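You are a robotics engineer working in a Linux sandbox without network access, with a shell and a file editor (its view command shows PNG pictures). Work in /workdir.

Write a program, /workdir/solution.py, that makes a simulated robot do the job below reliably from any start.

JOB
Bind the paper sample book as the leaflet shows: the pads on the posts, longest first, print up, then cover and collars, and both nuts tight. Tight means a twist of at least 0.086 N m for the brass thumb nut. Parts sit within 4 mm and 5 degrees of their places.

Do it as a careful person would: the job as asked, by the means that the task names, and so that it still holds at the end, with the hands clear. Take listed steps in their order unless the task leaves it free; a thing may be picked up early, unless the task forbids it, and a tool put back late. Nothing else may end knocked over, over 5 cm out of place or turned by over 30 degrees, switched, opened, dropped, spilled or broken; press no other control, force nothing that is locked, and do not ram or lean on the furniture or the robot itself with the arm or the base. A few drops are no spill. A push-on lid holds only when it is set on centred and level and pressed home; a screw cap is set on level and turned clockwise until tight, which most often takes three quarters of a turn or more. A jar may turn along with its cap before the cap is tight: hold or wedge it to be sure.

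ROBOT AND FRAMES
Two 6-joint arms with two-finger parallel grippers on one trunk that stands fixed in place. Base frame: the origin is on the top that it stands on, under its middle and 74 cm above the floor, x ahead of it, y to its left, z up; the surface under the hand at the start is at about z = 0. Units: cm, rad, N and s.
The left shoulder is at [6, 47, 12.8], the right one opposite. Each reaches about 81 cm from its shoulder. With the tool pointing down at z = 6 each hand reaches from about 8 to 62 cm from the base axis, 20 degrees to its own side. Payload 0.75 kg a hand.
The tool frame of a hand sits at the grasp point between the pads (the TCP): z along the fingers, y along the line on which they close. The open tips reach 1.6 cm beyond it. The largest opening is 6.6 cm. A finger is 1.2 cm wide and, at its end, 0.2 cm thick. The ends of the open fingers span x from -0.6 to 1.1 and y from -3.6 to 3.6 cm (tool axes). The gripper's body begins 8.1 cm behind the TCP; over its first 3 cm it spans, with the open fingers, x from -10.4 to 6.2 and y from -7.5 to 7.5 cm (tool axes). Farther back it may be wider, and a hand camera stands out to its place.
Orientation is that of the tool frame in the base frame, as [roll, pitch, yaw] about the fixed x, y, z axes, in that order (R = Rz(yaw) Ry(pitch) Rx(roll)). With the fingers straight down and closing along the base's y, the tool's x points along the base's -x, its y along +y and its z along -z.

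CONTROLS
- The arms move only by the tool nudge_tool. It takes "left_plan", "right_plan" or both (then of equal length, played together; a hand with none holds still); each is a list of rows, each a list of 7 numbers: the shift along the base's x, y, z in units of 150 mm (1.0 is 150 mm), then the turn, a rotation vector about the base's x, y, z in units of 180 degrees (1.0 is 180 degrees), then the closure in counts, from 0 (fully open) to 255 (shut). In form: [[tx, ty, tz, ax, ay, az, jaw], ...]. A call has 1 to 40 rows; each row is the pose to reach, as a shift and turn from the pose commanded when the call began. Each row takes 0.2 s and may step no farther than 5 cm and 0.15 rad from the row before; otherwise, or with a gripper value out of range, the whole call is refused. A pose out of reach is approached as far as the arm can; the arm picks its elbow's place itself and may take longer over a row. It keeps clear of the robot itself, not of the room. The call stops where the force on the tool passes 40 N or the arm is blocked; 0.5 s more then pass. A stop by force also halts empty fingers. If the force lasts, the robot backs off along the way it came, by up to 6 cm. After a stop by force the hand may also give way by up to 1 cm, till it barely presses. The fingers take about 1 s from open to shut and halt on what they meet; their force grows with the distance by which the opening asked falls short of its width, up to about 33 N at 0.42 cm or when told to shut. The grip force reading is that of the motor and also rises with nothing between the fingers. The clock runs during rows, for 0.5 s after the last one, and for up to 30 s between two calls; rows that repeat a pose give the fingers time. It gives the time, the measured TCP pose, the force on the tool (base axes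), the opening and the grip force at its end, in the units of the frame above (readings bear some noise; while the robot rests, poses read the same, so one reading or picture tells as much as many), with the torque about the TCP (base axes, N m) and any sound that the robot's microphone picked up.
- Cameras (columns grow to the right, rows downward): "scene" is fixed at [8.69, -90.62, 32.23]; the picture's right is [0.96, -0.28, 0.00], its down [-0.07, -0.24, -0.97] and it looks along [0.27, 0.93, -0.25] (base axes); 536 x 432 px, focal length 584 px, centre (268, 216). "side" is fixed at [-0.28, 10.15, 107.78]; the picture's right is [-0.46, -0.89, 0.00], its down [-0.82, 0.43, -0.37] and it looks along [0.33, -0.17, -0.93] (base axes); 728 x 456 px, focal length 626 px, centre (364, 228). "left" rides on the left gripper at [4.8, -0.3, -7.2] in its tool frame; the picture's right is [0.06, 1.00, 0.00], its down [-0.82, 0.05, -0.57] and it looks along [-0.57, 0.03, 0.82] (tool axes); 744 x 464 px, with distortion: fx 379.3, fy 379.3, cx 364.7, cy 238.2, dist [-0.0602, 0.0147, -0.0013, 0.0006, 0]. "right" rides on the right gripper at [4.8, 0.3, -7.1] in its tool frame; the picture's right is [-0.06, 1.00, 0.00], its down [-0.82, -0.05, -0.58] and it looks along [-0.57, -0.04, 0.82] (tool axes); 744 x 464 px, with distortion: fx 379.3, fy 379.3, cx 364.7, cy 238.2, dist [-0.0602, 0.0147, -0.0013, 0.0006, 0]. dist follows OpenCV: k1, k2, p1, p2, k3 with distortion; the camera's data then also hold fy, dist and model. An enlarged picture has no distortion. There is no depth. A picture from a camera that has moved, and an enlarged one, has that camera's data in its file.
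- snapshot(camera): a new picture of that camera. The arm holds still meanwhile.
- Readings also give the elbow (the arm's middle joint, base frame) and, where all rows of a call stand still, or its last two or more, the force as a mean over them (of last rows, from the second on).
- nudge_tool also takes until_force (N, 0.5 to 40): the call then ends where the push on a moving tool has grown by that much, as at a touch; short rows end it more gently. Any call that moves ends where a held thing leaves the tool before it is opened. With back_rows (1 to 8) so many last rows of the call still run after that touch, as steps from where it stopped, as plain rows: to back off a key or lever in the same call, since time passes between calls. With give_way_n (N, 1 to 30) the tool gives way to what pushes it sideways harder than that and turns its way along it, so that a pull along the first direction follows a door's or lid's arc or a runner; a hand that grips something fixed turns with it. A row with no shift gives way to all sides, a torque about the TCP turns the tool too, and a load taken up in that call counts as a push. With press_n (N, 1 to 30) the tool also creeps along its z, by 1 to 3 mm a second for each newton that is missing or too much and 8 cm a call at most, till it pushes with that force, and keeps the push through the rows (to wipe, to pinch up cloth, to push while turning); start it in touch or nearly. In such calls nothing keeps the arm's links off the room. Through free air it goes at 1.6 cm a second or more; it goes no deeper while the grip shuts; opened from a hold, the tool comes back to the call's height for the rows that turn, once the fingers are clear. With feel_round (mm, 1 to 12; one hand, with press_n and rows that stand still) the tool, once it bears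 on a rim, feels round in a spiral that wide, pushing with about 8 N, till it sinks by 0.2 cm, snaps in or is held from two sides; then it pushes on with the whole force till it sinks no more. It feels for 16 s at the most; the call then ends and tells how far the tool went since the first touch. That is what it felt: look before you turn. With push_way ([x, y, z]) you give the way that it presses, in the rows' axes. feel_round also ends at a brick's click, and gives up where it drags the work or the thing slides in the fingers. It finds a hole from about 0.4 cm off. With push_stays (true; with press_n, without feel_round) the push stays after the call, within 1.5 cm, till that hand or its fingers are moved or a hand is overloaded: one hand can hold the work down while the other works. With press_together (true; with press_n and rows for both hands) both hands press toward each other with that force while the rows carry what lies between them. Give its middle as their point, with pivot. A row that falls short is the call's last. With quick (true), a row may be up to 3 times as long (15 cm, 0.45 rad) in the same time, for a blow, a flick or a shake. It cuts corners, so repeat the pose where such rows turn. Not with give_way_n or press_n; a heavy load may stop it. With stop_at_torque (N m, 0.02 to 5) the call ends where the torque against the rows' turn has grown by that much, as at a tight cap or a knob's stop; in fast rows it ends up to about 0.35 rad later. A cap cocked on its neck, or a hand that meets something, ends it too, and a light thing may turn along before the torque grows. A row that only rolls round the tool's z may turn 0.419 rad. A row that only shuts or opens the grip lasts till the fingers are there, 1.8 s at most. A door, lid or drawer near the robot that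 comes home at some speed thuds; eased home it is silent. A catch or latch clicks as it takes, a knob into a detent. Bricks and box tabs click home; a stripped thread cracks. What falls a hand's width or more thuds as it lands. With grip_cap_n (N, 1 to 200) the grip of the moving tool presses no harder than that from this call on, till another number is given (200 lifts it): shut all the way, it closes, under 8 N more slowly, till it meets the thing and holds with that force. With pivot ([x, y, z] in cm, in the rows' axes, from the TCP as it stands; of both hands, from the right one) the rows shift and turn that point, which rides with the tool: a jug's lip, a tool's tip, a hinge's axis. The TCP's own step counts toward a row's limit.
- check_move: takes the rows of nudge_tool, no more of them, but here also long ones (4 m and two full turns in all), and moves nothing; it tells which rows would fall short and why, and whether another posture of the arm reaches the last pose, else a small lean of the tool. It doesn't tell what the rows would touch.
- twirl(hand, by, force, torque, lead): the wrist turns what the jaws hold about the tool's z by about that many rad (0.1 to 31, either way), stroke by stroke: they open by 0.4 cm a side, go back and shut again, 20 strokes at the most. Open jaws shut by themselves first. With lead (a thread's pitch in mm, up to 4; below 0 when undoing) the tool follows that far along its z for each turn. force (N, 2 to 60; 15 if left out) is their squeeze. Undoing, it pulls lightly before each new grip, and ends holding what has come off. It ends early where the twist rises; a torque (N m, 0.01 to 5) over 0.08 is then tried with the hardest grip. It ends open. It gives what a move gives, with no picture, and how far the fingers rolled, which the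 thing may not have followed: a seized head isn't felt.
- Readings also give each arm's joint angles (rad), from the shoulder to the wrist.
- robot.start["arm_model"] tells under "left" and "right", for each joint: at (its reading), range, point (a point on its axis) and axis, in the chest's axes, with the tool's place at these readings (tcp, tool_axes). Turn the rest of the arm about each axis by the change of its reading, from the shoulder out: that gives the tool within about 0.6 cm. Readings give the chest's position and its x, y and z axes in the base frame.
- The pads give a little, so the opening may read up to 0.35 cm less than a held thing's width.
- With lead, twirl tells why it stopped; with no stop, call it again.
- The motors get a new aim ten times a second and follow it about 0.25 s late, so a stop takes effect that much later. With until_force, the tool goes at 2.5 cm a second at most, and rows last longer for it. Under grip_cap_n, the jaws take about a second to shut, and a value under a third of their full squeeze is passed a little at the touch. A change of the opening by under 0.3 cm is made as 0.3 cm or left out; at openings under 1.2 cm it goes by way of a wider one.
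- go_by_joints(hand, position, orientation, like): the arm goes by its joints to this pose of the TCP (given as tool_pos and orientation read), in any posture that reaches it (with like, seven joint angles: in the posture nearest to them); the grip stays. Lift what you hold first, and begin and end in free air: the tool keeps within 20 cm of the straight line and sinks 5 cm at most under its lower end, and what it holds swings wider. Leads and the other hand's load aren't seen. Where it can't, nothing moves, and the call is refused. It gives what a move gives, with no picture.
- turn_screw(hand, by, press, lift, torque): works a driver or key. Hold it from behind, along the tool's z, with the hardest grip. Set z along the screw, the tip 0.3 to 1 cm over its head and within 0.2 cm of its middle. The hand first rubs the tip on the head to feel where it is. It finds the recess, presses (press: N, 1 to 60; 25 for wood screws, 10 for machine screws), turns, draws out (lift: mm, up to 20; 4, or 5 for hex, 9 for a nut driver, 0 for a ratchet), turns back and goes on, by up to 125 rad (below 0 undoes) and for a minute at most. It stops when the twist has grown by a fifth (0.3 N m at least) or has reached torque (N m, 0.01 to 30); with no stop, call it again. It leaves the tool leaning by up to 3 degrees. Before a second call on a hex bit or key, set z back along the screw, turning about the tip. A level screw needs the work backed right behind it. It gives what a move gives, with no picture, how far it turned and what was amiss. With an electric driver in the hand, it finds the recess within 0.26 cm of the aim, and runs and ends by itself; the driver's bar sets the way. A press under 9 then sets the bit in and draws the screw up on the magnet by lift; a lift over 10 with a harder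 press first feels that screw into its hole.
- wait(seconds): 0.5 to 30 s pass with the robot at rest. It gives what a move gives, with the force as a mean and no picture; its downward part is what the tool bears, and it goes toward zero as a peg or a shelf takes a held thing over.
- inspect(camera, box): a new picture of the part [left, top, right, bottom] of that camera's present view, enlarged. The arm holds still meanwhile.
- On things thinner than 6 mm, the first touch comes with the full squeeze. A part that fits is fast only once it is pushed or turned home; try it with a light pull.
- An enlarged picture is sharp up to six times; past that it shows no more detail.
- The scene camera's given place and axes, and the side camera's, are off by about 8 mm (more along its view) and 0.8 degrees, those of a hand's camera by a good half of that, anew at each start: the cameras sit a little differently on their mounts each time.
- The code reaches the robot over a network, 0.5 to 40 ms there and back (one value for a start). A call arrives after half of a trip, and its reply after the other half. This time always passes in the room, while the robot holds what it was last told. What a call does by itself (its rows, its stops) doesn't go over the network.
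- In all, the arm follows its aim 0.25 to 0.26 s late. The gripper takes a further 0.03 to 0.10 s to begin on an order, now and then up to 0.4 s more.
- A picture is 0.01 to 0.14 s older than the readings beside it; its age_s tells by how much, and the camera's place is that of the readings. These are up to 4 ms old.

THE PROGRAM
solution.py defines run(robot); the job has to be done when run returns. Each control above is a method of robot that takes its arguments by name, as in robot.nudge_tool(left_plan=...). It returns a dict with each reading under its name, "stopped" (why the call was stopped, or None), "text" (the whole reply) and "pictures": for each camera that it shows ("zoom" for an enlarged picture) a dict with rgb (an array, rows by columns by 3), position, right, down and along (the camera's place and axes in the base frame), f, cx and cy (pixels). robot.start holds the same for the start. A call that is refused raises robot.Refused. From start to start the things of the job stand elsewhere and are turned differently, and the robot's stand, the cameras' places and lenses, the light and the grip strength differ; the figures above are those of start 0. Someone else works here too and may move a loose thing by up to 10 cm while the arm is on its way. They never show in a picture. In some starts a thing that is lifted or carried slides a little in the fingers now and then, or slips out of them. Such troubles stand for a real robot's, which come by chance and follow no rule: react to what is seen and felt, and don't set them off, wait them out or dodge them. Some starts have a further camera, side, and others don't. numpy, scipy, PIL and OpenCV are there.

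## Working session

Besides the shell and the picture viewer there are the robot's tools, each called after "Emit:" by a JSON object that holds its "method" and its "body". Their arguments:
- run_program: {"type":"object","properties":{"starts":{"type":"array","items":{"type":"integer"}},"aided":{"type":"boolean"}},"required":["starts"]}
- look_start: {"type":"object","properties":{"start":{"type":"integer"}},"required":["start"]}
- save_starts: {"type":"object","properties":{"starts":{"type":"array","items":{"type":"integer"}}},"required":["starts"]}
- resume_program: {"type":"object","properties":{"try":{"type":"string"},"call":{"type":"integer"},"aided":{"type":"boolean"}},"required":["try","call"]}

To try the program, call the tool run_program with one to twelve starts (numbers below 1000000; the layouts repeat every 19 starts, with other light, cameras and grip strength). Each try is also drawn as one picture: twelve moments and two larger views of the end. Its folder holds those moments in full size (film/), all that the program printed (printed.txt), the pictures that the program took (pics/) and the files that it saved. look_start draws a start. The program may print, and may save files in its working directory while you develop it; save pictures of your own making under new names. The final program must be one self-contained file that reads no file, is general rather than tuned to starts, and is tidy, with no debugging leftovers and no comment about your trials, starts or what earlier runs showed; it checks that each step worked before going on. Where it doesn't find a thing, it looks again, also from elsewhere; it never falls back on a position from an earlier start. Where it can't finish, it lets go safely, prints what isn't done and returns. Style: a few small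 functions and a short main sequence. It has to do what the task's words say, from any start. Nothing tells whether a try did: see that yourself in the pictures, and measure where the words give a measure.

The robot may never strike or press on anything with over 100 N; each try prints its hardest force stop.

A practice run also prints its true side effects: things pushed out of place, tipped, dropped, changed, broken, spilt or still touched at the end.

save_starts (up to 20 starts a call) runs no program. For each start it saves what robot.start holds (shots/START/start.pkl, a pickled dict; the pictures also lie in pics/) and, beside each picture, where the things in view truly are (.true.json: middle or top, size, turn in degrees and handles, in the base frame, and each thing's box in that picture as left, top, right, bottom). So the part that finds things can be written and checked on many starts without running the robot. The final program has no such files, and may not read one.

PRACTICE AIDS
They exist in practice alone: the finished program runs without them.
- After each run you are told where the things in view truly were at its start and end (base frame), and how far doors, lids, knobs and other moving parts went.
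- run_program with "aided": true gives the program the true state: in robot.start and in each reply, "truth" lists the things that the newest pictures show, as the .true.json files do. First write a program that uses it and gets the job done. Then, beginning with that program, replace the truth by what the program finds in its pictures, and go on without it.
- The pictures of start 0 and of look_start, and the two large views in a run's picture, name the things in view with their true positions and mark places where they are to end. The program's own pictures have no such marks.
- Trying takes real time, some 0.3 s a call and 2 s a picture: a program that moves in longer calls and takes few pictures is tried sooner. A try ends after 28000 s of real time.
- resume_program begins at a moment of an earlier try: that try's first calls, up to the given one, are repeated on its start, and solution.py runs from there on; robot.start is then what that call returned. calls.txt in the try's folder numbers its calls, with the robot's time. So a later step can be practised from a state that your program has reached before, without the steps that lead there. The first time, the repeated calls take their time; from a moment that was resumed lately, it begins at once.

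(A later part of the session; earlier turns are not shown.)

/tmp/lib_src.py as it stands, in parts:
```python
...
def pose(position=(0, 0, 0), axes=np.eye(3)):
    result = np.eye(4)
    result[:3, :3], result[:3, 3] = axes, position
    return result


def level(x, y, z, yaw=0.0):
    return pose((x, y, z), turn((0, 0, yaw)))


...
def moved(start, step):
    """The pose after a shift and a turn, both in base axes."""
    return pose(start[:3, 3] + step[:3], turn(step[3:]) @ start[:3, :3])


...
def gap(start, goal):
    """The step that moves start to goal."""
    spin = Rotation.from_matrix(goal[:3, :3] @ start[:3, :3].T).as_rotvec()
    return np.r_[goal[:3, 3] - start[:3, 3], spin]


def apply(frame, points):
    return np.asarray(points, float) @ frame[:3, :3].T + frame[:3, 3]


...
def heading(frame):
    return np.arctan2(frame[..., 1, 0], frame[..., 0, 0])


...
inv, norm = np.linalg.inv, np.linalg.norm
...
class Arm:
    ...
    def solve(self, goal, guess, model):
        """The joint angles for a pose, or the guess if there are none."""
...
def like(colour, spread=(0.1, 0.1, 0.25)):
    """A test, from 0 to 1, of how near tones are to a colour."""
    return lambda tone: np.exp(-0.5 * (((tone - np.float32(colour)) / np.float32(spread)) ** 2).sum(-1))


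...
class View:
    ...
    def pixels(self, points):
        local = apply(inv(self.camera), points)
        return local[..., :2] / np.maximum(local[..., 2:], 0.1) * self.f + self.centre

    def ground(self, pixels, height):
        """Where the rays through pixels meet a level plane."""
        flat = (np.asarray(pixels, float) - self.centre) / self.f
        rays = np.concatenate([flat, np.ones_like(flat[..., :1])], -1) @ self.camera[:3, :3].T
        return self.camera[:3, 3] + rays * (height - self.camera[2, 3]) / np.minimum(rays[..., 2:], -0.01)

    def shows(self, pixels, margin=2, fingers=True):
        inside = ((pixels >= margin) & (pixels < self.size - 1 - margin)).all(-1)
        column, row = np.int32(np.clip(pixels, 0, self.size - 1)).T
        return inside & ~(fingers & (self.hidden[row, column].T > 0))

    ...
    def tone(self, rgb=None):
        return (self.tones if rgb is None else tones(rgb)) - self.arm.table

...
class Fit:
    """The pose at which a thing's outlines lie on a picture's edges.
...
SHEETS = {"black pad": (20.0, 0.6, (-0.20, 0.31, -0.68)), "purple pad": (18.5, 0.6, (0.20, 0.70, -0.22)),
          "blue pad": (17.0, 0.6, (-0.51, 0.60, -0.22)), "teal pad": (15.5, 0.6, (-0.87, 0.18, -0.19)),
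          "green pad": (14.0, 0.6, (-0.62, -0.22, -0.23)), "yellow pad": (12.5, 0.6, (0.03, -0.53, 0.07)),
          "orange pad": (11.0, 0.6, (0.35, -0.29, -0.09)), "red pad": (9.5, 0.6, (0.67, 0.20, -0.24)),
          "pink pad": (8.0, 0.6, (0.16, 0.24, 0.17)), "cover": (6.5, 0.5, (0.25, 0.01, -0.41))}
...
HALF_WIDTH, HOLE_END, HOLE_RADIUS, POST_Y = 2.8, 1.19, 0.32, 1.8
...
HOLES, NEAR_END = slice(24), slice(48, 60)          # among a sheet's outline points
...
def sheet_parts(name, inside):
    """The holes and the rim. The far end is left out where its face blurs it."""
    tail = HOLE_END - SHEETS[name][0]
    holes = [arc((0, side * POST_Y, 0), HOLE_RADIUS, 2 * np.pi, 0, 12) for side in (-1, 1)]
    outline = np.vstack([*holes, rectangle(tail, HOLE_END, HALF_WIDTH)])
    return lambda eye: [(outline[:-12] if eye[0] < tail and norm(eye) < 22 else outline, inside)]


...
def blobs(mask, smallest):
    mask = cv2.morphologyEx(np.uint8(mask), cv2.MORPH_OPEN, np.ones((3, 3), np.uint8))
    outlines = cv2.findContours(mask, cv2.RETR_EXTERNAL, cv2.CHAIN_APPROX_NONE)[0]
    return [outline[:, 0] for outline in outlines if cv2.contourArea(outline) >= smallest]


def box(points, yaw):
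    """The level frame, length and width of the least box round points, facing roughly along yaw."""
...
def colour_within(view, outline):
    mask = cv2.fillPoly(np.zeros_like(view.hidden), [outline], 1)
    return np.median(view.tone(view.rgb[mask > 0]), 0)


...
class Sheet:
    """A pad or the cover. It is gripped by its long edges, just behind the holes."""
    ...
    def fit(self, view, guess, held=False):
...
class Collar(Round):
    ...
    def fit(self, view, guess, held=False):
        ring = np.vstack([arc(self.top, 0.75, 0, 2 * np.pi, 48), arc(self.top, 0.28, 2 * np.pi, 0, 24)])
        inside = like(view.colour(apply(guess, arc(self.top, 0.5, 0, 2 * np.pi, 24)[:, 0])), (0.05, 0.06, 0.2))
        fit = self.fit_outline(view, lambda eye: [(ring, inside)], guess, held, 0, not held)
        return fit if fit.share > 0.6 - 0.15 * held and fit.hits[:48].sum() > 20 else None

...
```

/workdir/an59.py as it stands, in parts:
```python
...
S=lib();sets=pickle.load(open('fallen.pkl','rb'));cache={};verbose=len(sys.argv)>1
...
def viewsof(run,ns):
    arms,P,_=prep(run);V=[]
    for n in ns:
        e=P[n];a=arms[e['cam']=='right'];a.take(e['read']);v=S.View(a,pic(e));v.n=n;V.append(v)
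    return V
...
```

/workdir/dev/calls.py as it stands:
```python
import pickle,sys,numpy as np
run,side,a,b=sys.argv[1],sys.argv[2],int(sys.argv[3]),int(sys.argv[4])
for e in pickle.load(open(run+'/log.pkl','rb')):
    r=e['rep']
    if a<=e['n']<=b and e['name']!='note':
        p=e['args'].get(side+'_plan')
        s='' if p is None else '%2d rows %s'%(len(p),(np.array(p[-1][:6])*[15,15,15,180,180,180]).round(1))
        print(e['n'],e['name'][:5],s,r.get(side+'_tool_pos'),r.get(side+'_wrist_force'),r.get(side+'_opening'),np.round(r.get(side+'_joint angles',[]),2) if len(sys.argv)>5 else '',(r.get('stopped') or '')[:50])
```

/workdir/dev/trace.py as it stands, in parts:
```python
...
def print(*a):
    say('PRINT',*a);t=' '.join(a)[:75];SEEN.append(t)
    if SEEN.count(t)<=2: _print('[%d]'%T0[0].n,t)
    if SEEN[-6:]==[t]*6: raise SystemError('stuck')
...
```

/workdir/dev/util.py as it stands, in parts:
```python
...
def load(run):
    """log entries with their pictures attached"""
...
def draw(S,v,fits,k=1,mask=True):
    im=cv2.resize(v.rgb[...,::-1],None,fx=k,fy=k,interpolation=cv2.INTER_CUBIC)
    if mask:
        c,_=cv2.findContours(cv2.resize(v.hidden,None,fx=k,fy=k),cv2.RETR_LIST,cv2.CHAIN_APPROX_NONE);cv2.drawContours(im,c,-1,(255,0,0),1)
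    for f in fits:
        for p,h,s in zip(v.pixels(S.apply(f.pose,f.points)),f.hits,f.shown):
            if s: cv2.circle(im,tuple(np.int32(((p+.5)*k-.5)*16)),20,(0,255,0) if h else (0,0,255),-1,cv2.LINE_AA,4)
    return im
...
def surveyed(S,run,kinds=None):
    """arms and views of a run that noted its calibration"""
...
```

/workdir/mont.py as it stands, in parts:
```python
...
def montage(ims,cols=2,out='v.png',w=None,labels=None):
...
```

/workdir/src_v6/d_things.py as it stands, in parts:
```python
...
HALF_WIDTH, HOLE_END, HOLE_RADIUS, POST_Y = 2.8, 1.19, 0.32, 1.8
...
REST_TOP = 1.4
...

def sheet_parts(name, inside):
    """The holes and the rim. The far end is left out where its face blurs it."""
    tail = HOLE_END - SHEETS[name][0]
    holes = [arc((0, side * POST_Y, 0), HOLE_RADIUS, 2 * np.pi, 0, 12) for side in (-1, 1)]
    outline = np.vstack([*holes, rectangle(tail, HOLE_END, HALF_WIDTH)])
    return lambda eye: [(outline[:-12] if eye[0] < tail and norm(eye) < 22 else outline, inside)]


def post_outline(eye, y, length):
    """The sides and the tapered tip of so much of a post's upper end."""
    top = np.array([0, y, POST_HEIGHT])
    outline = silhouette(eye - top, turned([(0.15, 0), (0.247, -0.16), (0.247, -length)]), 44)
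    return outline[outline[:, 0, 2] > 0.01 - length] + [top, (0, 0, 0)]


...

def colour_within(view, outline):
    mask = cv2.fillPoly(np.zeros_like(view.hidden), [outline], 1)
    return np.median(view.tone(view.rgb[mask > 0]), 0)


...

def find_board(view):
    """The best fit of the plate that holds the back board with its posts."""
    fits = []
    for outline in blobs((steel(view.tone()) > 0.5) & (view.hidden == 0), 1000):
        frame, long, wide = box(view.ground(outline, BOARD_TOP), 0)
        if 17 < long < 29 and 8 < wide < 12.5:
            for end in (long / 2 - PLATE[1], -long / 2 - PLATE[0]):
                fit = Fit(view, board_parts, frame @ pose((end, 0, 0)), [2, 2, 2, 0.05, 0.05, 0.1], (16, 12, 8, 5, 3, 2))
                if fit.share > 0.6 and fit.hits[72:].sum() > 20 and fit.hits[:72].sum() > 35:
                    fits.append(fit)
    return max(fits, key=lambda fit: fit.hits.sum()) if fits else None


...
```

```bash
cd /workdir; cat > an60.py <<'EOF'
from an59 import *
globals().update({k:v for k,v in S.__dict__.items() if not k.startswith('__')})
def joint_fit(views, parts, guess):
    views=[v for v in views if v.shows(v.pixels(guess[None,:3,3]),-60,False)[0]]
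    for width in (24, 16, 12, 8, 5, 3):
        fits = [Fit(view, parts, guess, [1, 1, 1, 0.2, 0.2, 0.2], (width,)) for view in views]
        pull = sum(fit.information @ gap(guess, fit.pose) for fit in fits)
        guess = moved(guess, np.linalg.solve(sum(fit.information for fit in fits) + 10*np.eye(6), pull))
    return sum(fit.hits.sum()+2*fit.hits[HOLES].sum() for fit in fits), guess, fits
def find(V,name):
    length,_,colour=SHEETS[name];c=[]
    for view in V:
        for outline in blobs((like(colour, (0.06, 0.08, 0.2))(view.tone()) > 0.15) & (view.hidden == 0), 150):
            frame, long, wide = box(view.ground(outline, 2), 0)
            if frame[0,3]<60: c.append((abs(long-length)+abs(wide-5.8),frame,long,wide,colour_within(view,outline)))
    c.sort(key=lambda e:e[0]);res=[]
    for miss,frame,long,wide,col in c[:3]:
        parts=sheet_parts(name,like(col,(0.08,0.08,0.25)))
        for q in (0,2) if length>9 else range(4):
            res.append(joint_fit(V,parts,frame@level(0,0,0,q*np.pi/2)@pose((length/2-HOLE_END,0,0))))
    return max(res,key=lambda r:r[0]) if res else None
if __name__=='__main__':
  bad=0
  for run,name,ns,t in sets:
    if name=='red pad' and '134' in run: continue
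    if verbose and '%s:%d'%(run[-3:],ns[0]) not in sys.argv: continue
    V=viewsof(run,ns);part=S.Sheet(name,[]);t0=time.time()
    r=find(V,name)
    if r is None: print(run[-3:],ns[0],name,t['centre'],t['tilt'],'NONE');bad+=1;continue
    sc,p,fits=r
    c=S.apply(p,(S.HOLE_END-part.length/2,0,-part.foot/2));err=c-t['centre'];tilt=np.degrees(np.arccos(p[2,2]));dy=(np.degrees(S.heading(p))-90-t['yaw']+180)%360-180
    b=np.linalg.norm(err)>1.0 or abs(tilt-t['tilt'])>8 or abs(dy)>10;bad+=b
    print(run[-3:],ns[0],name,t['centre'],t['tilt'],'err',err.round(1),'tilt %.0f dyaw %.0f'%(tilt,dy),sc,'%.1fs'%(time.time()-t0),'BAD'*b)
    if verbose: montage([draw(S,f.view,[f]) for f in fits],4,w=480)
  print('bad',bad,'of',len(sets))
EOF
time python an60.py
```

```text
Traceback (most recent call last):
  File "/workdir/an60.py", line 33, in <module>
    print(run[-3:],ns[0],name,t['centre'],t['tilt'],'err',err.round(1),'tilt %.0f dyaw %.0f'%(tilt,dy),sc,'%.1fs'%(time.time()-t0),'BAD'*b)
                                                                                                                                   ~~~~~^~
TypeError: can't multiply sequence by non-int of type 'numpy.bool'

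real	0m1.355s
user	0m1.495s
sys	0m0.096s
```

```bash
cd /workdir; sed -i "s/'BAD'\*b/'BAD'*int(b)/" an60.py; time python an60.py > /tmp/o60.txt; grep -E "BAD|NONE|bad" /tmp/o60.txt; awk '$8>10' /tmp/o60.txt | grep -v BAD | head -30
```

```text
133 327 orange pad [30.0, -4.8, 2.4] 53 err [0.4 0.3 0.1] tilt 44 dyaw -1 407 0.9s BAD
133 417 orange pad [30.0, -4.8, 2.4] 53 err [0.4 0.2 0.1] tilt 43 dyaw -1 443 0.8s BAD
bad 2 of 76
133 267 orange pad [30.0, -4.8, 2.4] 53 err [ 0.5  0.3 -0. ] tilt 47 dyaw -0 539 0.9s 
133 297 orange pad [30.0, -4.8, 2.4] 53 err [0.4 0.3 0. ] tilt 46 dyaw -0 417 0.9s 
133 357 orange pad [30.0, -4.8, 2.4] 53 err [ 0.5  0.3 -0. ] tilt 47 dyaw -0 572 0.9s 
133 387 orange pad [30.0, -4.8, 2.4] 53 err [0.5 0.3 0. ] tilt 46 dyaw -0 432 0.9s 
134 552 orange pad [24.1, 11.4, 3.5] 21 err [0.5 0.3 0. ] tilt 21 dyaw -1 610 0.9s 
137 481 red pad [30.1, -2.5, 0.9] 11 err [ 0.1 -0.2 -0. ] tilt 11 dyaw 0 843 0.9s 
138 433 green pad [30.3, 19.7, 1.1] 16 err [-0.5  0.1  0. ] tilt 16 dyaw -1 906 0.9s 
143 374 teal pad [30.0, -9.5, 1.9] 37 err [-0.2 -0.  -0.4] tilt 33 dyaw -1 504 1.0s 
143 404 teal pad [30.0, -9.5, 1.9] 37 err [-0.1 -0.1 -0.3] tilt 33 dyaw -1 423 0.8s 
143 434 teal pad [30.0, -9.5, 1.9] 37 err [-0.2 -0.1 -0.2] tilt 33 dyaw -1 929 1.0s 
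143 476 teal pad [32.7, -9.6, 1.8] 34 err [-0.2 -0.2 -0.1] tilt 33 dyaw -1 584 0.9s 
143 506 teal pad [32.7, -9.6, 1.8] 34 err [-0.1 -0.1 -0.4] tilt 33 dyaw -1 446 0.8s 
143 536 teal pad [32.7, -9.6, 1.8] 34 err [-0.2 -0.2 -0.1] tilt 33 dyaw -1 955 1.0s 
143 576 teal pad [33.1, -9.6, 1.8] 34 err [-0.1 -0.2 -0.2] tilt 32 dyaw -1 609 1.0s 
143 606 teal pad [33.1, -9.6, 1.8] 34 err [ 0.  -0.1 -0.4] tilt 33 dyaw -1 429 0.8s 
143 636 teal pad [33.1, -9.6, 1.8] 34 err [-0.2 -0.2 -0.1] tilt 33 dyaw -1 970 1.1s 
143 676 teal pad [33.3, -10.0, 1.7] 31 err [-0.2 -0.2 -0.1] tilt 31 dyaw -1 626 1.0s 
143 706 teal pad [33.3, -10.0, 1.7] 31 err [-0.  -0.1 -0.5] tilt 29 dyaw -2 449 0.8s 
143 745 teal pad [29.8, -10.3, 1.3] 18 err [-0.2 -0.3 -0.2] tilt 18 dyaw -1 1202 1.0s 
143 785 teal pad [29.8, -10.3, 1.3] 18 err [-0.2 -0.2 -0.1] tilt 19 dyaw -1 751 0.9s 
145 345 blue pad [28.9, 19.5, 1.4] 24 err [0.1 0.3 0. ] tilt 23 dyaw 1 1007 0.7s 
151 209 blue pad [13.4, -1.5, 1.7] 12 err [-0.1 -0.1 -0. ] tilt 12 dyaw -2 815 0.6s 
151 284 teal pad [30.5, -16.0, 1.1] 16 err [-0.1 -0.3  0. ] tilt 17 dyaw -1 551 0.7s 
151 480 green pad [25.5, -11.0, 3.5] 17 err [-0.1 -0.2  0.1] tilt 17 dyaw 1 503 0.6s 
real	1m14.858s
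user	1m15.858s
sys	0m1.640s
```

```bash
cd /workdir; python - <<'EOF'
import pickle,glob,numpy as np
for run in sorted(glob.glob('runs/036_*')):
    L=pickle.load(open(run+'/log.pkl','rb'));seen={}
    for e in L:
        for t in e['rep'].get('truth',[]):
            if 'pad' in t['name'] or 'nut' in t['name'] or 'collar' in t['name'] or 'cover' in t['name']: continue
            seen.setdefault((t['name'],tuple(t.get('size',[]))),set()).add(tuple(t.get('centre',t.get('top',[]))))
    print(run,{k[0]:sorted(v)[:4] for k,v in seen.items() if len(v)>1})
print([(k,sorted(v)[0]) for k,v in seen.items()])
EOF
grep -h -E "^\[[0-9]+\]   grip 255" runs/033*/trace.txt | awk '{print $4}' | sort -n | uniq -c | tr '\n' ';'
```

```text
runs/036_start133 {'back board': [(31.2, 0.0, 4.4), (31.3, 0.0, 4.4)], 'ribbed rest': [(31.2, -24.0, 0.7), (32.3, 30.7, 0.7)]}
runs/036_start134 {'back board': [(31.2, 10.0, 4.4), (31.2, 10.1, 4.4), (31.3, 10.0, 4.4), (31.3, 10.1, 4.4)], 'ribbed rest': [(22.1, -15.7, 0.7), (22.1, -15.6, 0.7), (22.1, -15.3, 0.7), (22.2, -15.7, 0.7)]}
runs/036_start137 {'ribbed rest': [(26.6, 18.1, 0.7), (31.1, -36.0, 0.7)], 'back board': [(31.2, -10.1, 4.4), (31.2, -10.0, 4.4), (31.3, -10.1, 4.4), (31.3, -10.0, 4.4)], 'card stock pack': [(66.0, -55.0, 1.3), (66.0, -55.0, 3.8), (66.0, -55.0, 6.3)]}
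runs/036_start138 {'ribbed rest': [(25.1, -15.9, 0.7), (25.2, -16.1, 0.7), (28.2, 39.2, 0.7), (28.3, 38.9, 0.7)], 'back board': [(31.2, 10.0, 4.4), (31.2, 10.1, 4.4), (31.3, 9.9, 4.4), (31.3, 10.0, 4.4)], 'card stock pack': [(66.0, -35.0, 1.3), (66.0, -35.0, 3.8), (66.0, -35.0, 6.3)]}
runs/036_start143 {'ribbed rest': [(26.7, 25.5, 0.7), (26.8, 25.7, 0.7), (30.2, -34.6, 0.7)]}
runs/036_start145 {'back board': [(31.2, 10.0, 4.4), (31.2, 10.1, 4.4), (31.2, 10.3, 4.5), (31.2, 10.5, 4.6)], 'ribbed rest': [(44.5, 32.5, 0.7), (44.6, 32.5, 0.7)], 'card stock pack': [(66.0, -35.0, 1.3), (66.0, -35.0, 3.8), (66.0, -35.0, 6.3)]}
runs/036_start147 {'ribbed rest': [(27.8, 24.5, 0.7), (28.9, -26.9, 0.7), (29.0, -26.8, 0.7)], 'back board': [(31.2, -0.1, 4.5), (31.2, 0.0, 4.4), (31.3, -0.1, 4.4), (31.3, 0.0, 4.4)], 'reply card pack': [(67.0, 45.0, 1.5), (67.0, 45.0, 4.5)]}
runs/036_start151 {'ribbed rest': [(18.7, 17.3, 0.7), (18.7, 17.4, 0.7), (32.9, -40.7, 0.7), (33.0, -40.7, 0.7)], 'back board': [(30.9, -9.9, 5.6), (31.3, -10.0, 4.4), (33.2, -11.6, 7.4), (33.4, -10.1, 4.7)]}
[(('reply card pack', (14.0, 10.0, 3.0)), (67.0, 35.0, 4.5)), (('ribbed rest', (34.4, 6.2, 1.4)), (18.7, 17.3, 0.7)), (('peg board', (20.0, 4.4, 1.3)), (47.0, -32.0, 0.7)), (('back board', (5.6, 20.8, 7.9)), (30.9, -9.9, 5.6)), (('ribbed rest', (17.2, 5.2, 1.4)), (46.1, 18.6, 0.7)), (('leaflet', (42.0, 19.3, 26.5)), (66.0, -11.1, 13.3))]
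      1 1.18;      2 1.29;      5 1.3;      1 1.31;      1 1.32;      4 1.33;      3 1.34;      1 1.35;     11 1.36;     12 1.37;     37 1.38;     36 1.39;     75 1.4;     40 1.41;      9 1.42;     18 1.43;     15 1.44;      1 5.35;      1 5.4;      1 5.41;     43 5.47;     12 5.48;     50 5.49;     21 5.5;     16 5.51;     13 5.52;      2 5.54;
```

```bash
cd /workdir; python - <<'EOF'
import glob,re,numpy as np
# secure residuals for sheets/collars, and the final press errors of picks
res={'sheet':[],'collar':[]};pk=[]
for run in sorted(glob.glob('runs/03[236]_*')):
    T=open(run+'/trace.txt').read().split('\n');name=None
    for i,l in enumerate(T):
        if 'PLAN ' in l and 'FAIL' not in l: name=l.split('PLAN ')[1].split()[0]
        if '  fit ' in l and '  press' in T[i-1] and name!='nut':
            v=np.array(re.findall(r'-?\d+\.\d*',l.split('[')[2]),float);res['collar' if name=='collar' else 'sheet'].append(v[:3])
        if '  grip 255' in l and '  press' in T[i-1]:
            v=np.array(re.findall(r'-?\d+\.\d*',T[i-1].split('[')[2]),float);pk.append((v[2],run[-8:],l[:40],name))
for k,v in res.items():
    v=np.array(v);print(k,len(v),np.percentile(v,[0,1,5,50,95,99,100],axis=0).round(1).T)
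pk.sort();print(pk[:8]);print(pk[-25:]);print(np.percentile([p[0] for p in pk if p[3] not in('nut','collar')],[1,5,25,50,75,95,99]))
EOF
```

```text
sheet 267 [[-2.7 -2.3 -1.6 -0.6  0.2  0.6  0.8]
 [-1.5 -1.4 -0.9  0.1  0.9  1.2  1.4]
 [-1.5 -1.3 -1.1 -0.3  1.2  6.1 12.8]]
collar 50 [[-1.2 -1.1 -0.9 -0.4  0.6  0.7  0.8]
 [-1.4 -1.1 -0.8 -0.1  0.6  0.7  0.7]
 [-1.3 -1.2 -1.  -0.3  0.6  1.4  1.9]]
[(np.float64(-12.8), 'start117', '[225]   grip 255 5.4 [26.03 -9.3   1.96]', 'teal'), (np.float64(-8.4), 'start122', '[302]   grip 255 5.35 [29.21  3.54  1.96', 'red'), (np.float64(-8.1), 'start116', '[471]   grip 255 5.41 [47.61 25.71  1.94', 'cover'), (np.float64(-7.8), 'start114', '[405]   grip 255 5.47 [47.   14.23  2.46', 'cover'), (np.float64(-7.0), 'start116', '[438]   grip 255 5.47 [48.68 34.25  2.05', 'pink'), (np.float64(-5.6), 'start132', '[315]   grip 255 5.47 [20.8   4.05  2.46', 'red'), (np.float64(-5.1), '_start99', '[311]   grip 255 5.47 [30.27  5.38  2.73', 'red'), (np.float64(-4.6), 'start114', '[376]   grip 255 5.47 [47.62 22.9   2.82', 'pink')]
[(np.float64(1.7), 'start116', '[383]   grip 255 5.49 [22.09 -4.58  1.69', 'orange'), (np.float64(1.7), 'start117', '[337]   grip 255 5.51 [9.86 7.03 1.73]', 'orange'), (np.float64(1.8), 'start105', '[187]   grip 255 5.57 [ 33.67 -22.03   3', 'yellow'), (np.float64(1.8), 'start112', '[140]   grip 255 5.49 [13.23 -1.62  1.86', 'blue'), (np.float64(1.8), 'start122', '[93]   grip 255 5.5 [15.38  2.49  1.52]', 'purple'), (np.float64(1.8), 'start127', '[237]   grip 255 5.49 [ 21.87 -21.51   3', 'orange'), (np.float64(1.8), 'start138', '[390]   grip 255 5.51 [36.87 -2.83  1.65', 'teal'), (np.float64(1.9), '_start99', '[87]   grip 255 5.54 [15.52  0.45  1.7 ]', 'purple'), (np.float64(1.9), 'start122', '[140]   grip 255 5.5 [15.38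  2.53  1.56]', 'blue'), (np.float64(2.0), 'start122', '[222]   grip 255 5.5 [15.51  2.46  1.61]', 'green'), (np.float64(2.6), 'start138', '[473]   grip 255 5.49 [33.83 19.03  2.44', 'green'), (np.float64(3.7), 'start134', '[524]   grip 255 5.49 [22.47  3.96  3.22', 'orange'), (np.float64(4.3), 'start137', '[522]   grip 255 5.48 [31.8  -2.37  2.46', 'red'), (np.float64(4.7), 'start143', '[332]   grip 255 5.5 [31.89  4.83  2.26]', 'blue'), (np.float64(7.5), 'start147', '[680]   grip 255 1.34 [45.11  3.26  2.08', 'collar'), (np.float64(7.9), 'start143', '[905]   grip 255 0.0 [ 37.55 -12.58   3.', 'teal'), (np.float64(8.0), 'start145', '[382]   grip 255 5.5 [34.06 18.06  3.13]', 'blue'), (np.float64(8.2), 'start143', '[862]   grip 255 0.0 [ 37.71 -12.75   3.', 'teal'), (np.float64(8.4), 'start143', '[991]   grip 255 0.0 [ 37.71 -12.68   3.', 'teal'), (np.float64(8.6), 'start143', '[948]   grip 255 0.0 [ 37.85 -12.72   2.', 'teal'), (np.float64(10.8), 'start143', '[244]   grip 255 0.0 [31.83  2.71  2.5 ]', 'blue'), (np.float64(10.8), 'start151', '[364]   grip 255 0.0 [ 33.68 -18.41   2.', 'teal'), (np.float64(10.9), 'start143', '[288]   grip 255 0.0 [32.05  3.03  2.77]', 'blue'), (np.float64(11.4), 'start143', '[156]   grip 255 6.2 [31.97  3.2   3.18]', 'blue'), (np.float64(11.5), 'start143', '[199]   grip 255 0.0 [31.91  2.96  2.79]', 'blue')]
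[-7.12 -2.9  -0.9   0.2   1.1   1.8  10.8 ]
```

```bash
cd /workdir; python - <<'EOF'
import pickle,glob,numpy as np
for run in sorted(glob.glob('runs/036_*')):
    L=pickle.load(open(run+'/log.pkl','rb'));last=None;out=[]
    for e in L:
        for t in e['rep'].get('truth',[]):
            if t['name']=='back board':
                v=(*t['centre'],t['yaw'],t['tilt'])
                odd=t['centre'][2]>4.45 or t['tilt']>0
                if v!=last and (odd or out and out[-1][2]): out.append((e['n'],v,odd))
                last=v
    print(run,[o[:2] for o in out][:14])
EOF
```

```text
runs/036_start133 []
runs/036_start134 [(115, (31.2, 10.1, 4.4, -90.0, 1)), (117, (31.3, 10.0, 4.4, -90.0, 0)), (613, (31.3, 10.2, 4.5, -90.0, 3)), (614, (31.3, 10.0, 4.4, -90.0, 0))]
runs/036_start137 [(218, (31.3, -10.1, 4.4, -90.0, 1)), (220, (31.3, -10.0, 4.4, -90.0, 0)), (938, (31.3, -10.1, 4.4, -90.0, 1)), (939, (31.3, -10.0, 4.4, -90.0, 0)), (947, (31.3, -10.1, 4.4, -90.0, 1)), (948, (31.3, -10.0, 4.4, -90.0, 0)), (967, (31.3, -10.1, 4.4, -90.0, 1)), (968, (31.3, -10.1, 4.4, -90.0, 0)), (979, (31.3, -10.1, 4.4, -90.0, 1)), (980, (31.3, -10.0, 4.4, -90.0, 1)), (981, (31.3, -10.0, 4.4, -90.0, 0))]
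runs/036_start138 [(611, (31.3, 10.1, 4.4, -90.0, 1)), (613, (31.3, 10.0, 4.4, -90.0, 0)), (710, (31.3, 10.0, 4.4, -90.0, 1)), (711, (31.3, 10.0, 4.4, -90.0, 0)), (988, (31.3, 9.9, 4.4, -90.0, 1)), (989, (31.3, 10.0, 4.4, -90.0, 0)), (1016, (31.3, 10.0, 4.4, -90.0, 1)), (1019, (31.3, 10.0, 4.4, -90.0, 0))]
runs/036_start143 []
runs/036_start145 [(638, (31.2, 10.5, 4.7, -90.0, 8)), (639, (31.2, 10.6, 4.7, -90.0, 9)), (640, (31.2, 10.6, 4.8, -90.0, 9)), (641, (31.2, 10.5, 4.6, -90.0, 7)), (642, (31.2, 10.3, 4.5, -90.0, 4)), (643, (31.3, 10.0, 4.4, -90.0, 0)), (996, (31.4, 9.9, 4.4, -90.0, 1)), (997, (31.3, 10.0, 4.4, -90.0, 0))]
runs/036_start147 [(767, (31.3, -0.1, 4.4, -90.0, 1)), (769, (31.3, 0.0, 4.4, -90.0, 0)), (828, (31.2, -0.1, 4.5, -90.0, 1)), (829, (31.3, 0.0, 4.4, -90.0, 0)), (833, (31.2, -0.1, 4.5, -90.0, 1)), (834, (31.3, 0.0, 4.4, -90.0, 0)), (838, (31.3, -0.1, 4.4, -90.0, 1)), (839, (31.3, 0.0, 4.4, -90.0, 0)), (843, (31.2, -0.1, 4.5, -90.0, 1)), (844, (31.3, 0.0, 4.4, -90.0, 0)), (848, (31.3, -0.1, 4.4, -90.0, 1)), (853, (31.3, -0.1, 4.4, -90.0, 0)), (938, (31.3, 0.0, 4.4, -90.0, 1)), (940, (31.3, -0.1, 4.4, -90.0, 0))]
runs/036_start151 [(623, (30.9, -9.9, 5.6, -90.0, 7)), (625, (34.5, -10.4, 7.0, -96.0, 11)), (626, (34.5, -10.4, 6.9, -96.0, 11)), (627, (33.9, -8.8, 6.9, -96.0, 11)), (629, (33.2, -11.6, 7.4, -96.0, 15)), (631, (33.7, -10.0, 4.7, -90.0, 2)), (644, (33.6, -10.0, 4.7, -90.0, 2)), (645, (33.7, -10.0, 4.7, -90.0, 2)), (809, (33.6, -10.0, 4.7, -90.0, 2)), (811, (33.7, -10.0, 4.7, -90.0, 2)), (846, (33.8, -10.0, 4.7, -90.0, 2)), (850, (33.7, -10.0, 4.7, -90.0, 2)), (926, (33.6, -10.0, 4.7, -90.0, 2)), (960, (33.6, -10.1, 4.7, -90.0, 2))]
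```

```bash
cd /workdir; awk -F'[][]' '$2>=615 && $2<=650' runs/036_start145/trace.txt | cut -c1-170; python dev/calls.py runs/036_start145 right 626 645 j | cut -c1-220; python dev/calls.py runs/036_start145 left 626 645 j | cut -c1-220
```

```text
[616]   fit ok 1.00 [-0.  -0.1 -0. ] [-0.1 -0.  -0. ] at [13.48  0.57  0.62]
[623]   press [-0.4 -0.6  1.2] [-0.  -0.1  0.2] [-0.9, -4.2, 13.7]
[624]   grip 255 5.5 [12.17  0.71  1.73]
[626]   held ok 0.96 [-0.2  0.3  3.1] [-0.8 -8.3  0.5] at [13.5   0.94  4.26]
[630]   posts ok 0.75 [-0.   0.7 -0.7] [-0.   0.   0.1] at [40.71 10.39  0.99]
[630]   held ok 0.73 [-3.9  0.   7.5] [ -0.  -23.7   0. ] at [38.15 10.21 10.53]
[631]   hover [-13.2   3.7   5.5] [ -8.  -11.    3.1]
[634]   sink -0.15 [38.88 10.62  9.73] [2.3, -1.2, 1.6]
[636]   settle [ -0.2  -0.1 -13. ] [-10.8 -16.1  -0.4]
[636]   sink 0.15 [39.94 10.42  8.51] [-2.0, 0.7, 3.6]
[637]   held ok 0.81 [ 0.2 -0.1 -0.3] [1.9 0.3 0.9] at [40.69 10.34  8.16]
[642]   press [-7.8  4.7  0.6] [-3.7 -6.3  1.3] [22.7, -10.7, 17.9]
[647]   fit ok 0.84 [-0.4  1.   0.6] [-0.   0.  -1.4] at [40.67 10.49  5.26]
[647] PLAN red pad left from [30.7 24.6  2. ] -14.0 tilt 0.0 to [40.6 10.3  5.8] 0.0 True
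[650]   fit ok 1.00 [ 0.4 -0.9  0.1] [-0.   0.2 -0.6] at [30.72 24.54  2.01]
626 snaps  None None None [] 
627 nudge  [25.76, -40.23, 24.95] [2.1, -0.3, 0.6] 6.59 [ 0.3  -0.48  0.    1.96  0.03  1.69  0.35] 
628 nudge  [25.76, -40.23, 24.95] [2.1, -0.4, -0.1] 6.59 [ 0.3  -0.48  0.    1.96  0.04  1.69  0.35] 
629 nudge  [25.75, -40.23, 24.96] [1.0, 0.9, 0.2] 6.59 [ 0.3  -0.48  0.    1.96  0.04  1.69  0.35] 
630 inspe  None None None [] 
631 nudge  [25.75, -40.23, 24.96] [1.6, 0.1, 0.4] 6.59 [ 0.3  -0.48  0.    1.96  0.04  1.69  0.35] 
632 nudge  [25.75, -40.24, 24.96] [1.7, -0.2, 0.3] 6.59 [ 0.3  -0.48  0.    1.96  0.04  1.69  0.35] 
633 nudge  [25.75, -40.24, 24.97] [0.9, 0.0, 0.4] 6.59 [ 0.3  -0.48  0.    1.96  0.04  1.69  0.35] 
634 nudge  [25.74, -40.24, 24.97] [2.0, 1.0, 0.6] 6.59 [ 0.3  -0.48  0.    1.96  0.04  1.69  0.35] 
635 nudge  [25.74, -40.24, 24.97] [1.0, 0.2, 0.2] 6.59 [ 0.3  -0.48  0.    1.96  0.04  1.69  0.35] 
636 nudge  [25.74, -40.24, 24.98] [1.3, 1.2, 0.0] 6.59 [ 0.3  -0.48  0.    1.96  0.04  1.69  0.35] 
637 snaps  None None None [] 
638 nudge  [25.74, -40.24, 24.98] [0.2, 0.0, -0.5] 6.59 [ 0.3  -0.48  0.    1.96  0.04  1.69  0.35] 
639 nudge  [25.73, -40.24, 24.98] [1.3, 0.0, 0.5] 6.59 [ 0.3  -0.48  0.    1.96  0.04  1.69  0.35] 
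640 nudge  [25.73, -40.24, 24.99] [0.8, 0.7, 0.2] 6.59 [ 0.3  -0.48  0.    1.96  0.04  1.69  0.35] 
641 nudge  [25.73, -40.24, 24.99] [0.8, 0.4, 0.9] 6.59 [ 0.3  -0.48  0.    1.96  0.04  1.69  0.35] 
642 nudge  [25.73, -40.24, 24.99] [1.4, -0.2, -0.4] 6.59 [ 0.3  -0.48  0.    1.96  0.04  1.69  0.35] 
643 nudge  [25.74, -40.22, 25.0] [0.1, -0.4, -0.3] 6.59 [ 0.3  -0.48  0.    1.96  0.04  1.69  0.35] 
644 nudge  [25.74, -40.22, 25.0] [0.3, 0.5, 0.0] 6.59 [ 0.3  -0.48  0.    1.96  0.04  1.69  0.35] 
645 nudge  [25.73, -40.22, 25.0] [0.4, -0.1, -0.7] 6.59 [ 0.3  -0.48  0.    1.96  0.04  1.69  0.35] 
626 snaps  None None None [] 
627 nudge  6 rows [-0.2  0.5  7.  -0.1  0.1 -0.6] [11.91, 0.56, 12.93] [0.0, 1.6, -3.9] 5.5 [1.26 0.49 0.   1.28 0.45 1.53 1.16] 
628 nudge 14 rows [25.7  9.6 -2.6  1.6  7.6  1.9] [37.42, 10.2, 12.13] [-11.3, 9.7, -3.1] 5.5 [0.7  0.82 0.   0.76 0.44 1.99 0.79] 
629 nudge  4 rows [-0.3 -0.2  0.8 -1.2 -1.5  0. ] [37.29, 9.87, 11.23] [11.7, -9.6, 0.7] 5.5 [0.71 0.82 0.   0.78 0.44 1.96 0.78] 
630 inspe  None None None [] 
631 nudge  7 rows [ 1.7  0.6 -1.7 -7.8 13.6  0.3] [38.82, 10.51, 11.19] [-13.1, 9.5, -2.3] 5.5 [0.61 0.94 0.   0.66 0.67 2.07 0.74] 
632 nudge  5 rows [-0.   0.  -0.5  0.3  0.5  0. ] [38.99, 10.41, 10.71] [-2.5, 2.2, 0.1] 5.5 [0.61 0.96 0.   0.64 0.68 2.07 0.75] 
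633 nudge  5 rows [-0.   0.  -0.2  0.1  0.2 -0. ] [38.99, 10.41, 10.68] [0.3, 1.0, 2.1] 5.5 [0.61 0.96 0.   0.64 0.68 2.07 0.75] 
634 nudge  5 rows [-0.   0.  -0.2  0.1  0.2  0. ] [38.94, 10.41, 10.37] [2.3, -1.2, 1.6] 5.5 [0.61 0.97 0.   0.64 0.68 2.07 0.75] 
635 nudge  7 rows [ 1.  -0.2 -0.2 -4.1 -5.9 -2.9] [39.48, 10.21, 9.82] [-6.2, 3.7, 6.5] 5.5 [0.62 0.96 0.   0.64 0.63 2.03 0.64] 
636 nudge  7 rows [ 0.5 -0.  -0.5  0.4 -2.   0.5] [39.97, 10.17, 9.11] [-2.0, 0.7, 3.6] 5.5 [0.62 0.96 0.   0.65 0.6  2.   0.63] 
637 snaps  None None None [] 
638 nudge  7 rows [-1.3  0.8 -2.8  6.1 12.6 -0. ] [39.92, 11.15, 7.77] [2.1, 1.5, 8.5] 5.5 [0.59 1.11 0.   0.48 0.7  2.16 0.74] 
639 nudge  5 rows [-0.6  0.  -0.7  2.   1.6 -0.4] [39.72, 11.23, 7.41] [28.1, -15.5, 14.8] 5.5 [0.59 1.12 0.   0.48 0.72 2.17 0.76] 
640 nudge  5 rows [-0.9 -0.3 -0.8 -0.1  1.1 -2.3] [39.47, 11.19, 7.16] [16.7, -4.7, 14.7] 5.5 [0.6  1.12 0.   0.49 0.71 2.17 0.75] 
641 nudge  5 rows [-0.2 -0.4 -1.   1.  -0.7  0.4] [39.4, 10.92, 6.73] [23.6, -8.5, 20.9] 5.5 [0.6  1.12 0.   0.5  0.7  2.15 0.74] 
642 nudge  4 rows [ 0.3 -0.   0.2 -0.3 -1.  -0.4] [39.38, 10.68, 6.56] [22.7, -10.7, 17.9] 5.5 [0.61 1.14 0.   0.47 0.69 2.16 0.76] 
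643 nudge  6 rows [ 1.7  0.3  2.4 -3.3 -2.8  2.8] [39.19, 10.76, 5.56] [-2.2, 1.8, -1.2] 6.59 [0.61 1.17 0.   0.45 0.69 2.17 0.77] 
644 nudge  6 rows [-0.2  0.1  3.1 -2.6 -4.3  0. ] [39.29, 10.91, 8.12] [15.2, -10.3, -1.2] 6.59 [0.61 1.04 0.   0.58 0.66 2.1  0.71] 
645 nudge  5 rows [-0.5  0.4  4.8 -2.1 -3.2 -0.2] [39.07, 11.15, 13.01] [15.3, -10.1, 0.7] 6.59 [0.61 0.92 0.   0.62 0.65 2.11 0.71] 
```

```bash
cd /workdir; python - <<'EOF'
import glob,re,numpy as np
pk=[]
for run in sorted(glob.glob('runs/036_*')):
    T=open(run+'/trace.txt').read().split('\n');name=None
    for i,l in enumerate(T):
        if 'PLAN ' in l and 'FAIL' not in l: name=l.split('PLAN ')[1].split()[0]
        if '  grip 255' in l and '  press' in T[i-1] and name not in('nut','collar'):
            k=1;zs=[]
            while '  press' in T[i-k]:
                zs.insert(0,float(re.findall(r'-?\d+\.\d*',T[i-k].split('[')[2])[2]));k+=1
            z=float(l.split()[-1].strip(']')) if l.split()[-1]!=']' else float(l.split()[-2])
            if z>2.2 and zs[-1]<3: pk.append(zs)
print(len(pk),[p for p in pk if len(p)>1]);print(np.sort([p[0] for p in pk]))
EOF
```

```text
96 [[-5.9, -2.3]]
[-5.9 -3.7 -3.4 -1.9 -1.7 -1.5 -1.4 -1.3 -1.3 -1.3 -1.2 -1.2 -1.2 -1.2
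 -1.2 -1.1 -1.1 -0.8 -0.8 -0.8 -0.7 -0.7 -0.6 -0.6 -0.6 -0.5 -0.5 -0.4
 -0.4 -0.4 -0.4 -0.3 -0.3 -0.3 -0.3 -0.3 -0.2 -0.2 -0.2 -0.2 -0.2 -0.2
 -0.1 -0.1 -0.1 -0.1 -0.1 -0.1 -0.1  0.   0.1  0.1  0.1  0.1  0.2  0.2
  0.2  0.2  0.3  0.3  0.3  0.4  0.4  0.4  0.5  0.6  0.6  0.6  0.6  0.6
  0.7  0.7  0.7  0.7  0.8  0.8  0.9  0.9  0.9  0.9  1.   1.   1.1  1.1
  1.1  1.1  1.1  1.1  1.2  1.2  1.2  1.2  1.2  1.2  1.5  2.6]
```

```bash
cd /workdir; cp -r src src_v7; cat > ed4.py <<'EOF'
import sys;sys.path.insert(0,'dev')
from sub import sub
def between(f,a,b,new):
    s=open(f).read();i=s.index(a);j=s.index(b,i);open(f,'w').write(s[:i]+new+s[j:])
D='src/d_things.py'
between(D,"def colour_within(view, outline):","def find_board(view):",'''def patches(view, name, yaw=0.0):
    """The boxes round the patches of a sheet's colour on the table, each with its very shade."""
    for outline in blobs((like(SHEETS[name][2], (0.06, 0.08, 0.2))(view.tone()) > 0.15) & (view.hidden == 0), 150):
        frame, long, wide = box(view.ground(outline, REST_TOP + 0.6), yaw)
        if frame[0, 3] < 60:
            mask = cv2.fillPoly(np.zeros_like(view.hidden), [outline], 1)
            yield frame, long, wide, np.median(view.tone(view.rgb[mask > 0]), 0)


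def find_sheet(view, name, yaw=0.0):
    """The best fit in a picture of a pad or the cover that lies level. Its holes are expected along yaw."""
    length, fits = SHEETS[name][0], []
    for frame, long, wide, shade in patches(view, name, yaw):
        for quarter, along, across in ((0, long, wide), (2, long, wide), (1, wide, long), (3, wide, long)):
            if 0.55 * length < along < 1.2 * length + 1 and 4.3 < across < 7.5:
                guess = frame @ level(0, 0, 0, quarter * np.pi / 2) @ pose((along / 2 - HOLE_END, 0, 0))
                fit = Fit(view, sheet_parts(name, like(shade, (0.08, 0.08, 0.15))), guess, [2, 2, 2, 0.05, 0.05, 0.1])
                if fit.share > 0.55 and fit.hits[HOLES].sum() > 7 and fit.hits.sum() > 45:
                    fits.append(fit)
    return max(fits, key=lambda fit: fit.hits.sum() + 5 * np.cos(heading(fit.pose) - yaw), default=None)


def search_sheet(views, name):
    """The pose of a pad or the cover that may lie anyhow, from many pictures at once."""
    length, found = SHEETS[name][0], []
    boxes = sorted((patch for view in views for patch in patches(view, name)),
                   key=lambda patch: abs(patch[1] - length) + abs(patch[2] - 2 * HALF_WIDTH))
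    for frame, _, _, shade in boxes[:4]:
        parts = sheet_parts(name, like(shade, (0.08, 0.08, 0.25)))
        near = [view for view in views if view.shows(view.pixels(frame[None, :3, 3]), -60, False)[0]]
        for quarter in range(0, 4, 1 if length < 9 else 2):
            guess = frame @ level(0, 0, 0, quarter * np.pi / 2) @ pose((length / 2 - HOLE_END, 0, 0))
            for width in (24, 16, 12, 8, 5, 3):
                fits = [Fit(view, parts, guess, [1, 1, 1, 0.2, 0.2, 0.2], [width]) for view in near]
                pull = sum(fit.information @ gap(guess, fit.pose) for fit in fits)
                guess = moved(guess, np.linalg.solve(sum(fit.information for fit in fits) + 10 * np.eye(6), pull))
            found.append((sum(fit.hits.sum() + 2 * fit.hits[HOLES].sum() for fit in fits), guess,sum(fit.hits.sum() for fit in fits)/sum(fit.shown.sum()+1e-9 for fit in fits),max(fit.hits.sum() for fit in fits)))
    return found


''')
EOF
python ed4.py; cat > an61.py <<'EOF'
from an59 import *
T=[];F=[]
def note(tag,found,name,centre):
    L=S.SHEETS[name][0];good=[];bad=[]
    for sc,g,share,mx in found:
        c=S.apply(g,(S.HOLE_END-L/2,0,-.3));(good if np.linalg.norm(c[:2]-centre[:2])<3 else bad).append((sc,round(share,2),mx,tag,name,c.round(1),round(np.degrees(S.heading(g)))))
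    if good: T.append(max(good,key=lambda e:e[0]))
    else: print('MISSED',tag,name)
    if bad:
        F.append(max(bad,key=lambda e:e[0]))
        if good and F[-1][0]>T[-1][0]: print('BEATEN',T[-1],F[-1])
    return good and T[-1]
for run in sorted(glob.glob('runs/033_*')+glob.glob('runs/032_*')):
    L,arms,V,places=surveyed(S,run,['survey'])
    for name in S.SHEETS:
        if name not in places: print('not sighted',run,name);continue
        r=note(run[5:],S.search_sheet(V[:14],name),name,S.apply(places[name],(S.HOLE_END-S.SHEETS[name][0]/2,0,-.3)))
        if r and abs((r[-1]-np.degrees(S.heading(places[name]))+180)%360-180)>5: print('YAW',r)
for run,name,ns,t in sets:
    if not(name=='red pad' and '134' in run): note(run[5:]+':%d'%ns[0],S.search_sheet(viewsof(run,ns),name),name,np.array(t['centre']))
for k in range(3):
    print('true',k,[(e[:5]) for e in sorted(T,key=lambda e:e[k])[:5]])
    print('false',k,[(e[:6]) for e in sorted(F,key=lambda e:-e[k])[:5]])
EOF
time python an61.py 2>&1 | sed 's/np.int64//g;s/np.float64//g'
```

```text
true 0 [((242), (1.0), (79), '033_start121', 'purple pad'), ((248), (0.95), (96), '032_start96', 'black pad'), ((277), (0.78), (59), '033_start122', 'black pad'), ((280), (1.0), (96), '033_start127', 'black pad'), ((315), (0.97), (81), '032_start112', 'black pad')]
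false 0 [((305), (0.34), (33), '033_start120', 'yellow pad', array([23.1, -5.3,  1.8])), ((173), (0.43), (44), '036_start143:606', 'teal pad', array([29.8, -9.6,  1.4])), ((164), (0.51), (62), '032_start110', 'cover', array([ 56.5, -17.7,   3.5])), ((142), (0.5), (38), '032_start99', 'purple pad', array([28.5, 31.5,  1.7])), ((132), (0.26), (30), '033_start130', 'black pad', array([ 31.2, -61.2,  -5.5]))]
true 1 [((407), (0.69), (84), '036_start133:327', 'orange pad'), ((410), (0.71), (65), '036_start133:297', 'orange pad'), ((443), (0.71), (84), '036_start133:417', 'orange pad'), ((540), (0.72), (82), '036_start133:267', 'orange pad'), ((567), (0.72), (78), '036_start133:357', 'orange pad')]
false 1 [((164), (0.51), (62), '032_start110', 'cover', array([ 56.5, -17.7,   3.5])), ((142), (0.5), (38), '032_start99', 'purple pad', array([28.5, 31.5,  1.7])), ((92), (0.43), (38), '033_start132', 'purple pad', array([22.4, 30.1,  1.8])), ((173), (0.43), (44), '036_start143:606', 'teal pad', array([29.8, -9.6,  1.4])), ((99), (0.42), (36), '033_start116', 'purple pad', array([30.4, 54. ,  1.8]))]
true 2 [((277), (0.78), (59), '033_start122', 'black pad'), ((453), (1.0), (64), '036_start145:534', 'orange pad'), ((410), (0.71), (65), '036_start133:297', 'orange pad'), ((415), (0.78), (69), '036_start143:374', 'teal pad'), ((626), (0.93), (69), '036_start143:676', 'teal pad')]
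false 2 [((164), (0.51), (62), '032_start110', 'cover', array([ 56.5, -17.7,   3.5])), ((112), (0.39), (46), '033_start122', 'black pad', array([47.9, 58.1,  1.1])), ((173), (0.43), (44), '036_start143:606', 'teal pad', array([29.8, -9.6,  1.4])), ((106), (0.36), (42), '036_start145:98', 'black pad', array([ 37.3, -56.2,   1.4])), ((77), (0.33), (39), '036_start138:51', 'black pad', array([ 18.6, -64.2,  -0.8]))]
real	5m58.906s
user	5m55.708s
sys	0m4.866s
```

```bash
cd /workdir; cat > ed5.py <<'EOF'
import sys;sys.path.insert(0,'dev')
from sub import sub
def between(f,a,b,new):
    s=open(f).read();i=s.index(a);j=s.index(b,i);open(f,'w').write(s[:i]+new+s[j:])
A,B,C,D,E,F,G,H,I=['src/'+n+'.py' for n in 'a_base b_arm c_view d_things e_survey f_parts g_plan h_handle i_main'.split()]
between(D,"            found.append((sum(fit.hits.sum()","def find_board(view):",'''            hits, shown = (sum(getattr(fit, kind) for fit in fits) for kind in ("hits", "shown"))
            if hits.sum() > 0.58 * shown.sum() + 10:
                found.append((hits.sum() + 2 * hits[HOLES].sum(), guess))
    return max(found, key=lambda entry: entry[0])[1] if found else None


''')
EOF
python - <<'EOF'
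import re
s=open('/workdir/src/d_things.py').read()
print(s[s.index('def sheet_parts'):s.index('def post_outline')])
EOF
```

```text
def sheet_parts(name, inside):
    """The holes and the rim. The far end is left out where its face blurs it."""
    tail = HOLE_END - SHEETS[name][0]
    holes = [arc((0, side * POST_Y, 0), HOLE_RADIUS, 2 * np.pi, 0, 12) for side in (-1, 1)]
    outline = np.vstack([*holes, rectangle(tail, HOLE_END, HALF_WIDTH)])
    return lambda eye: [(outline[:-12] if eye[0] < tail and norm(eye) < 22 else outline, inside)]
```

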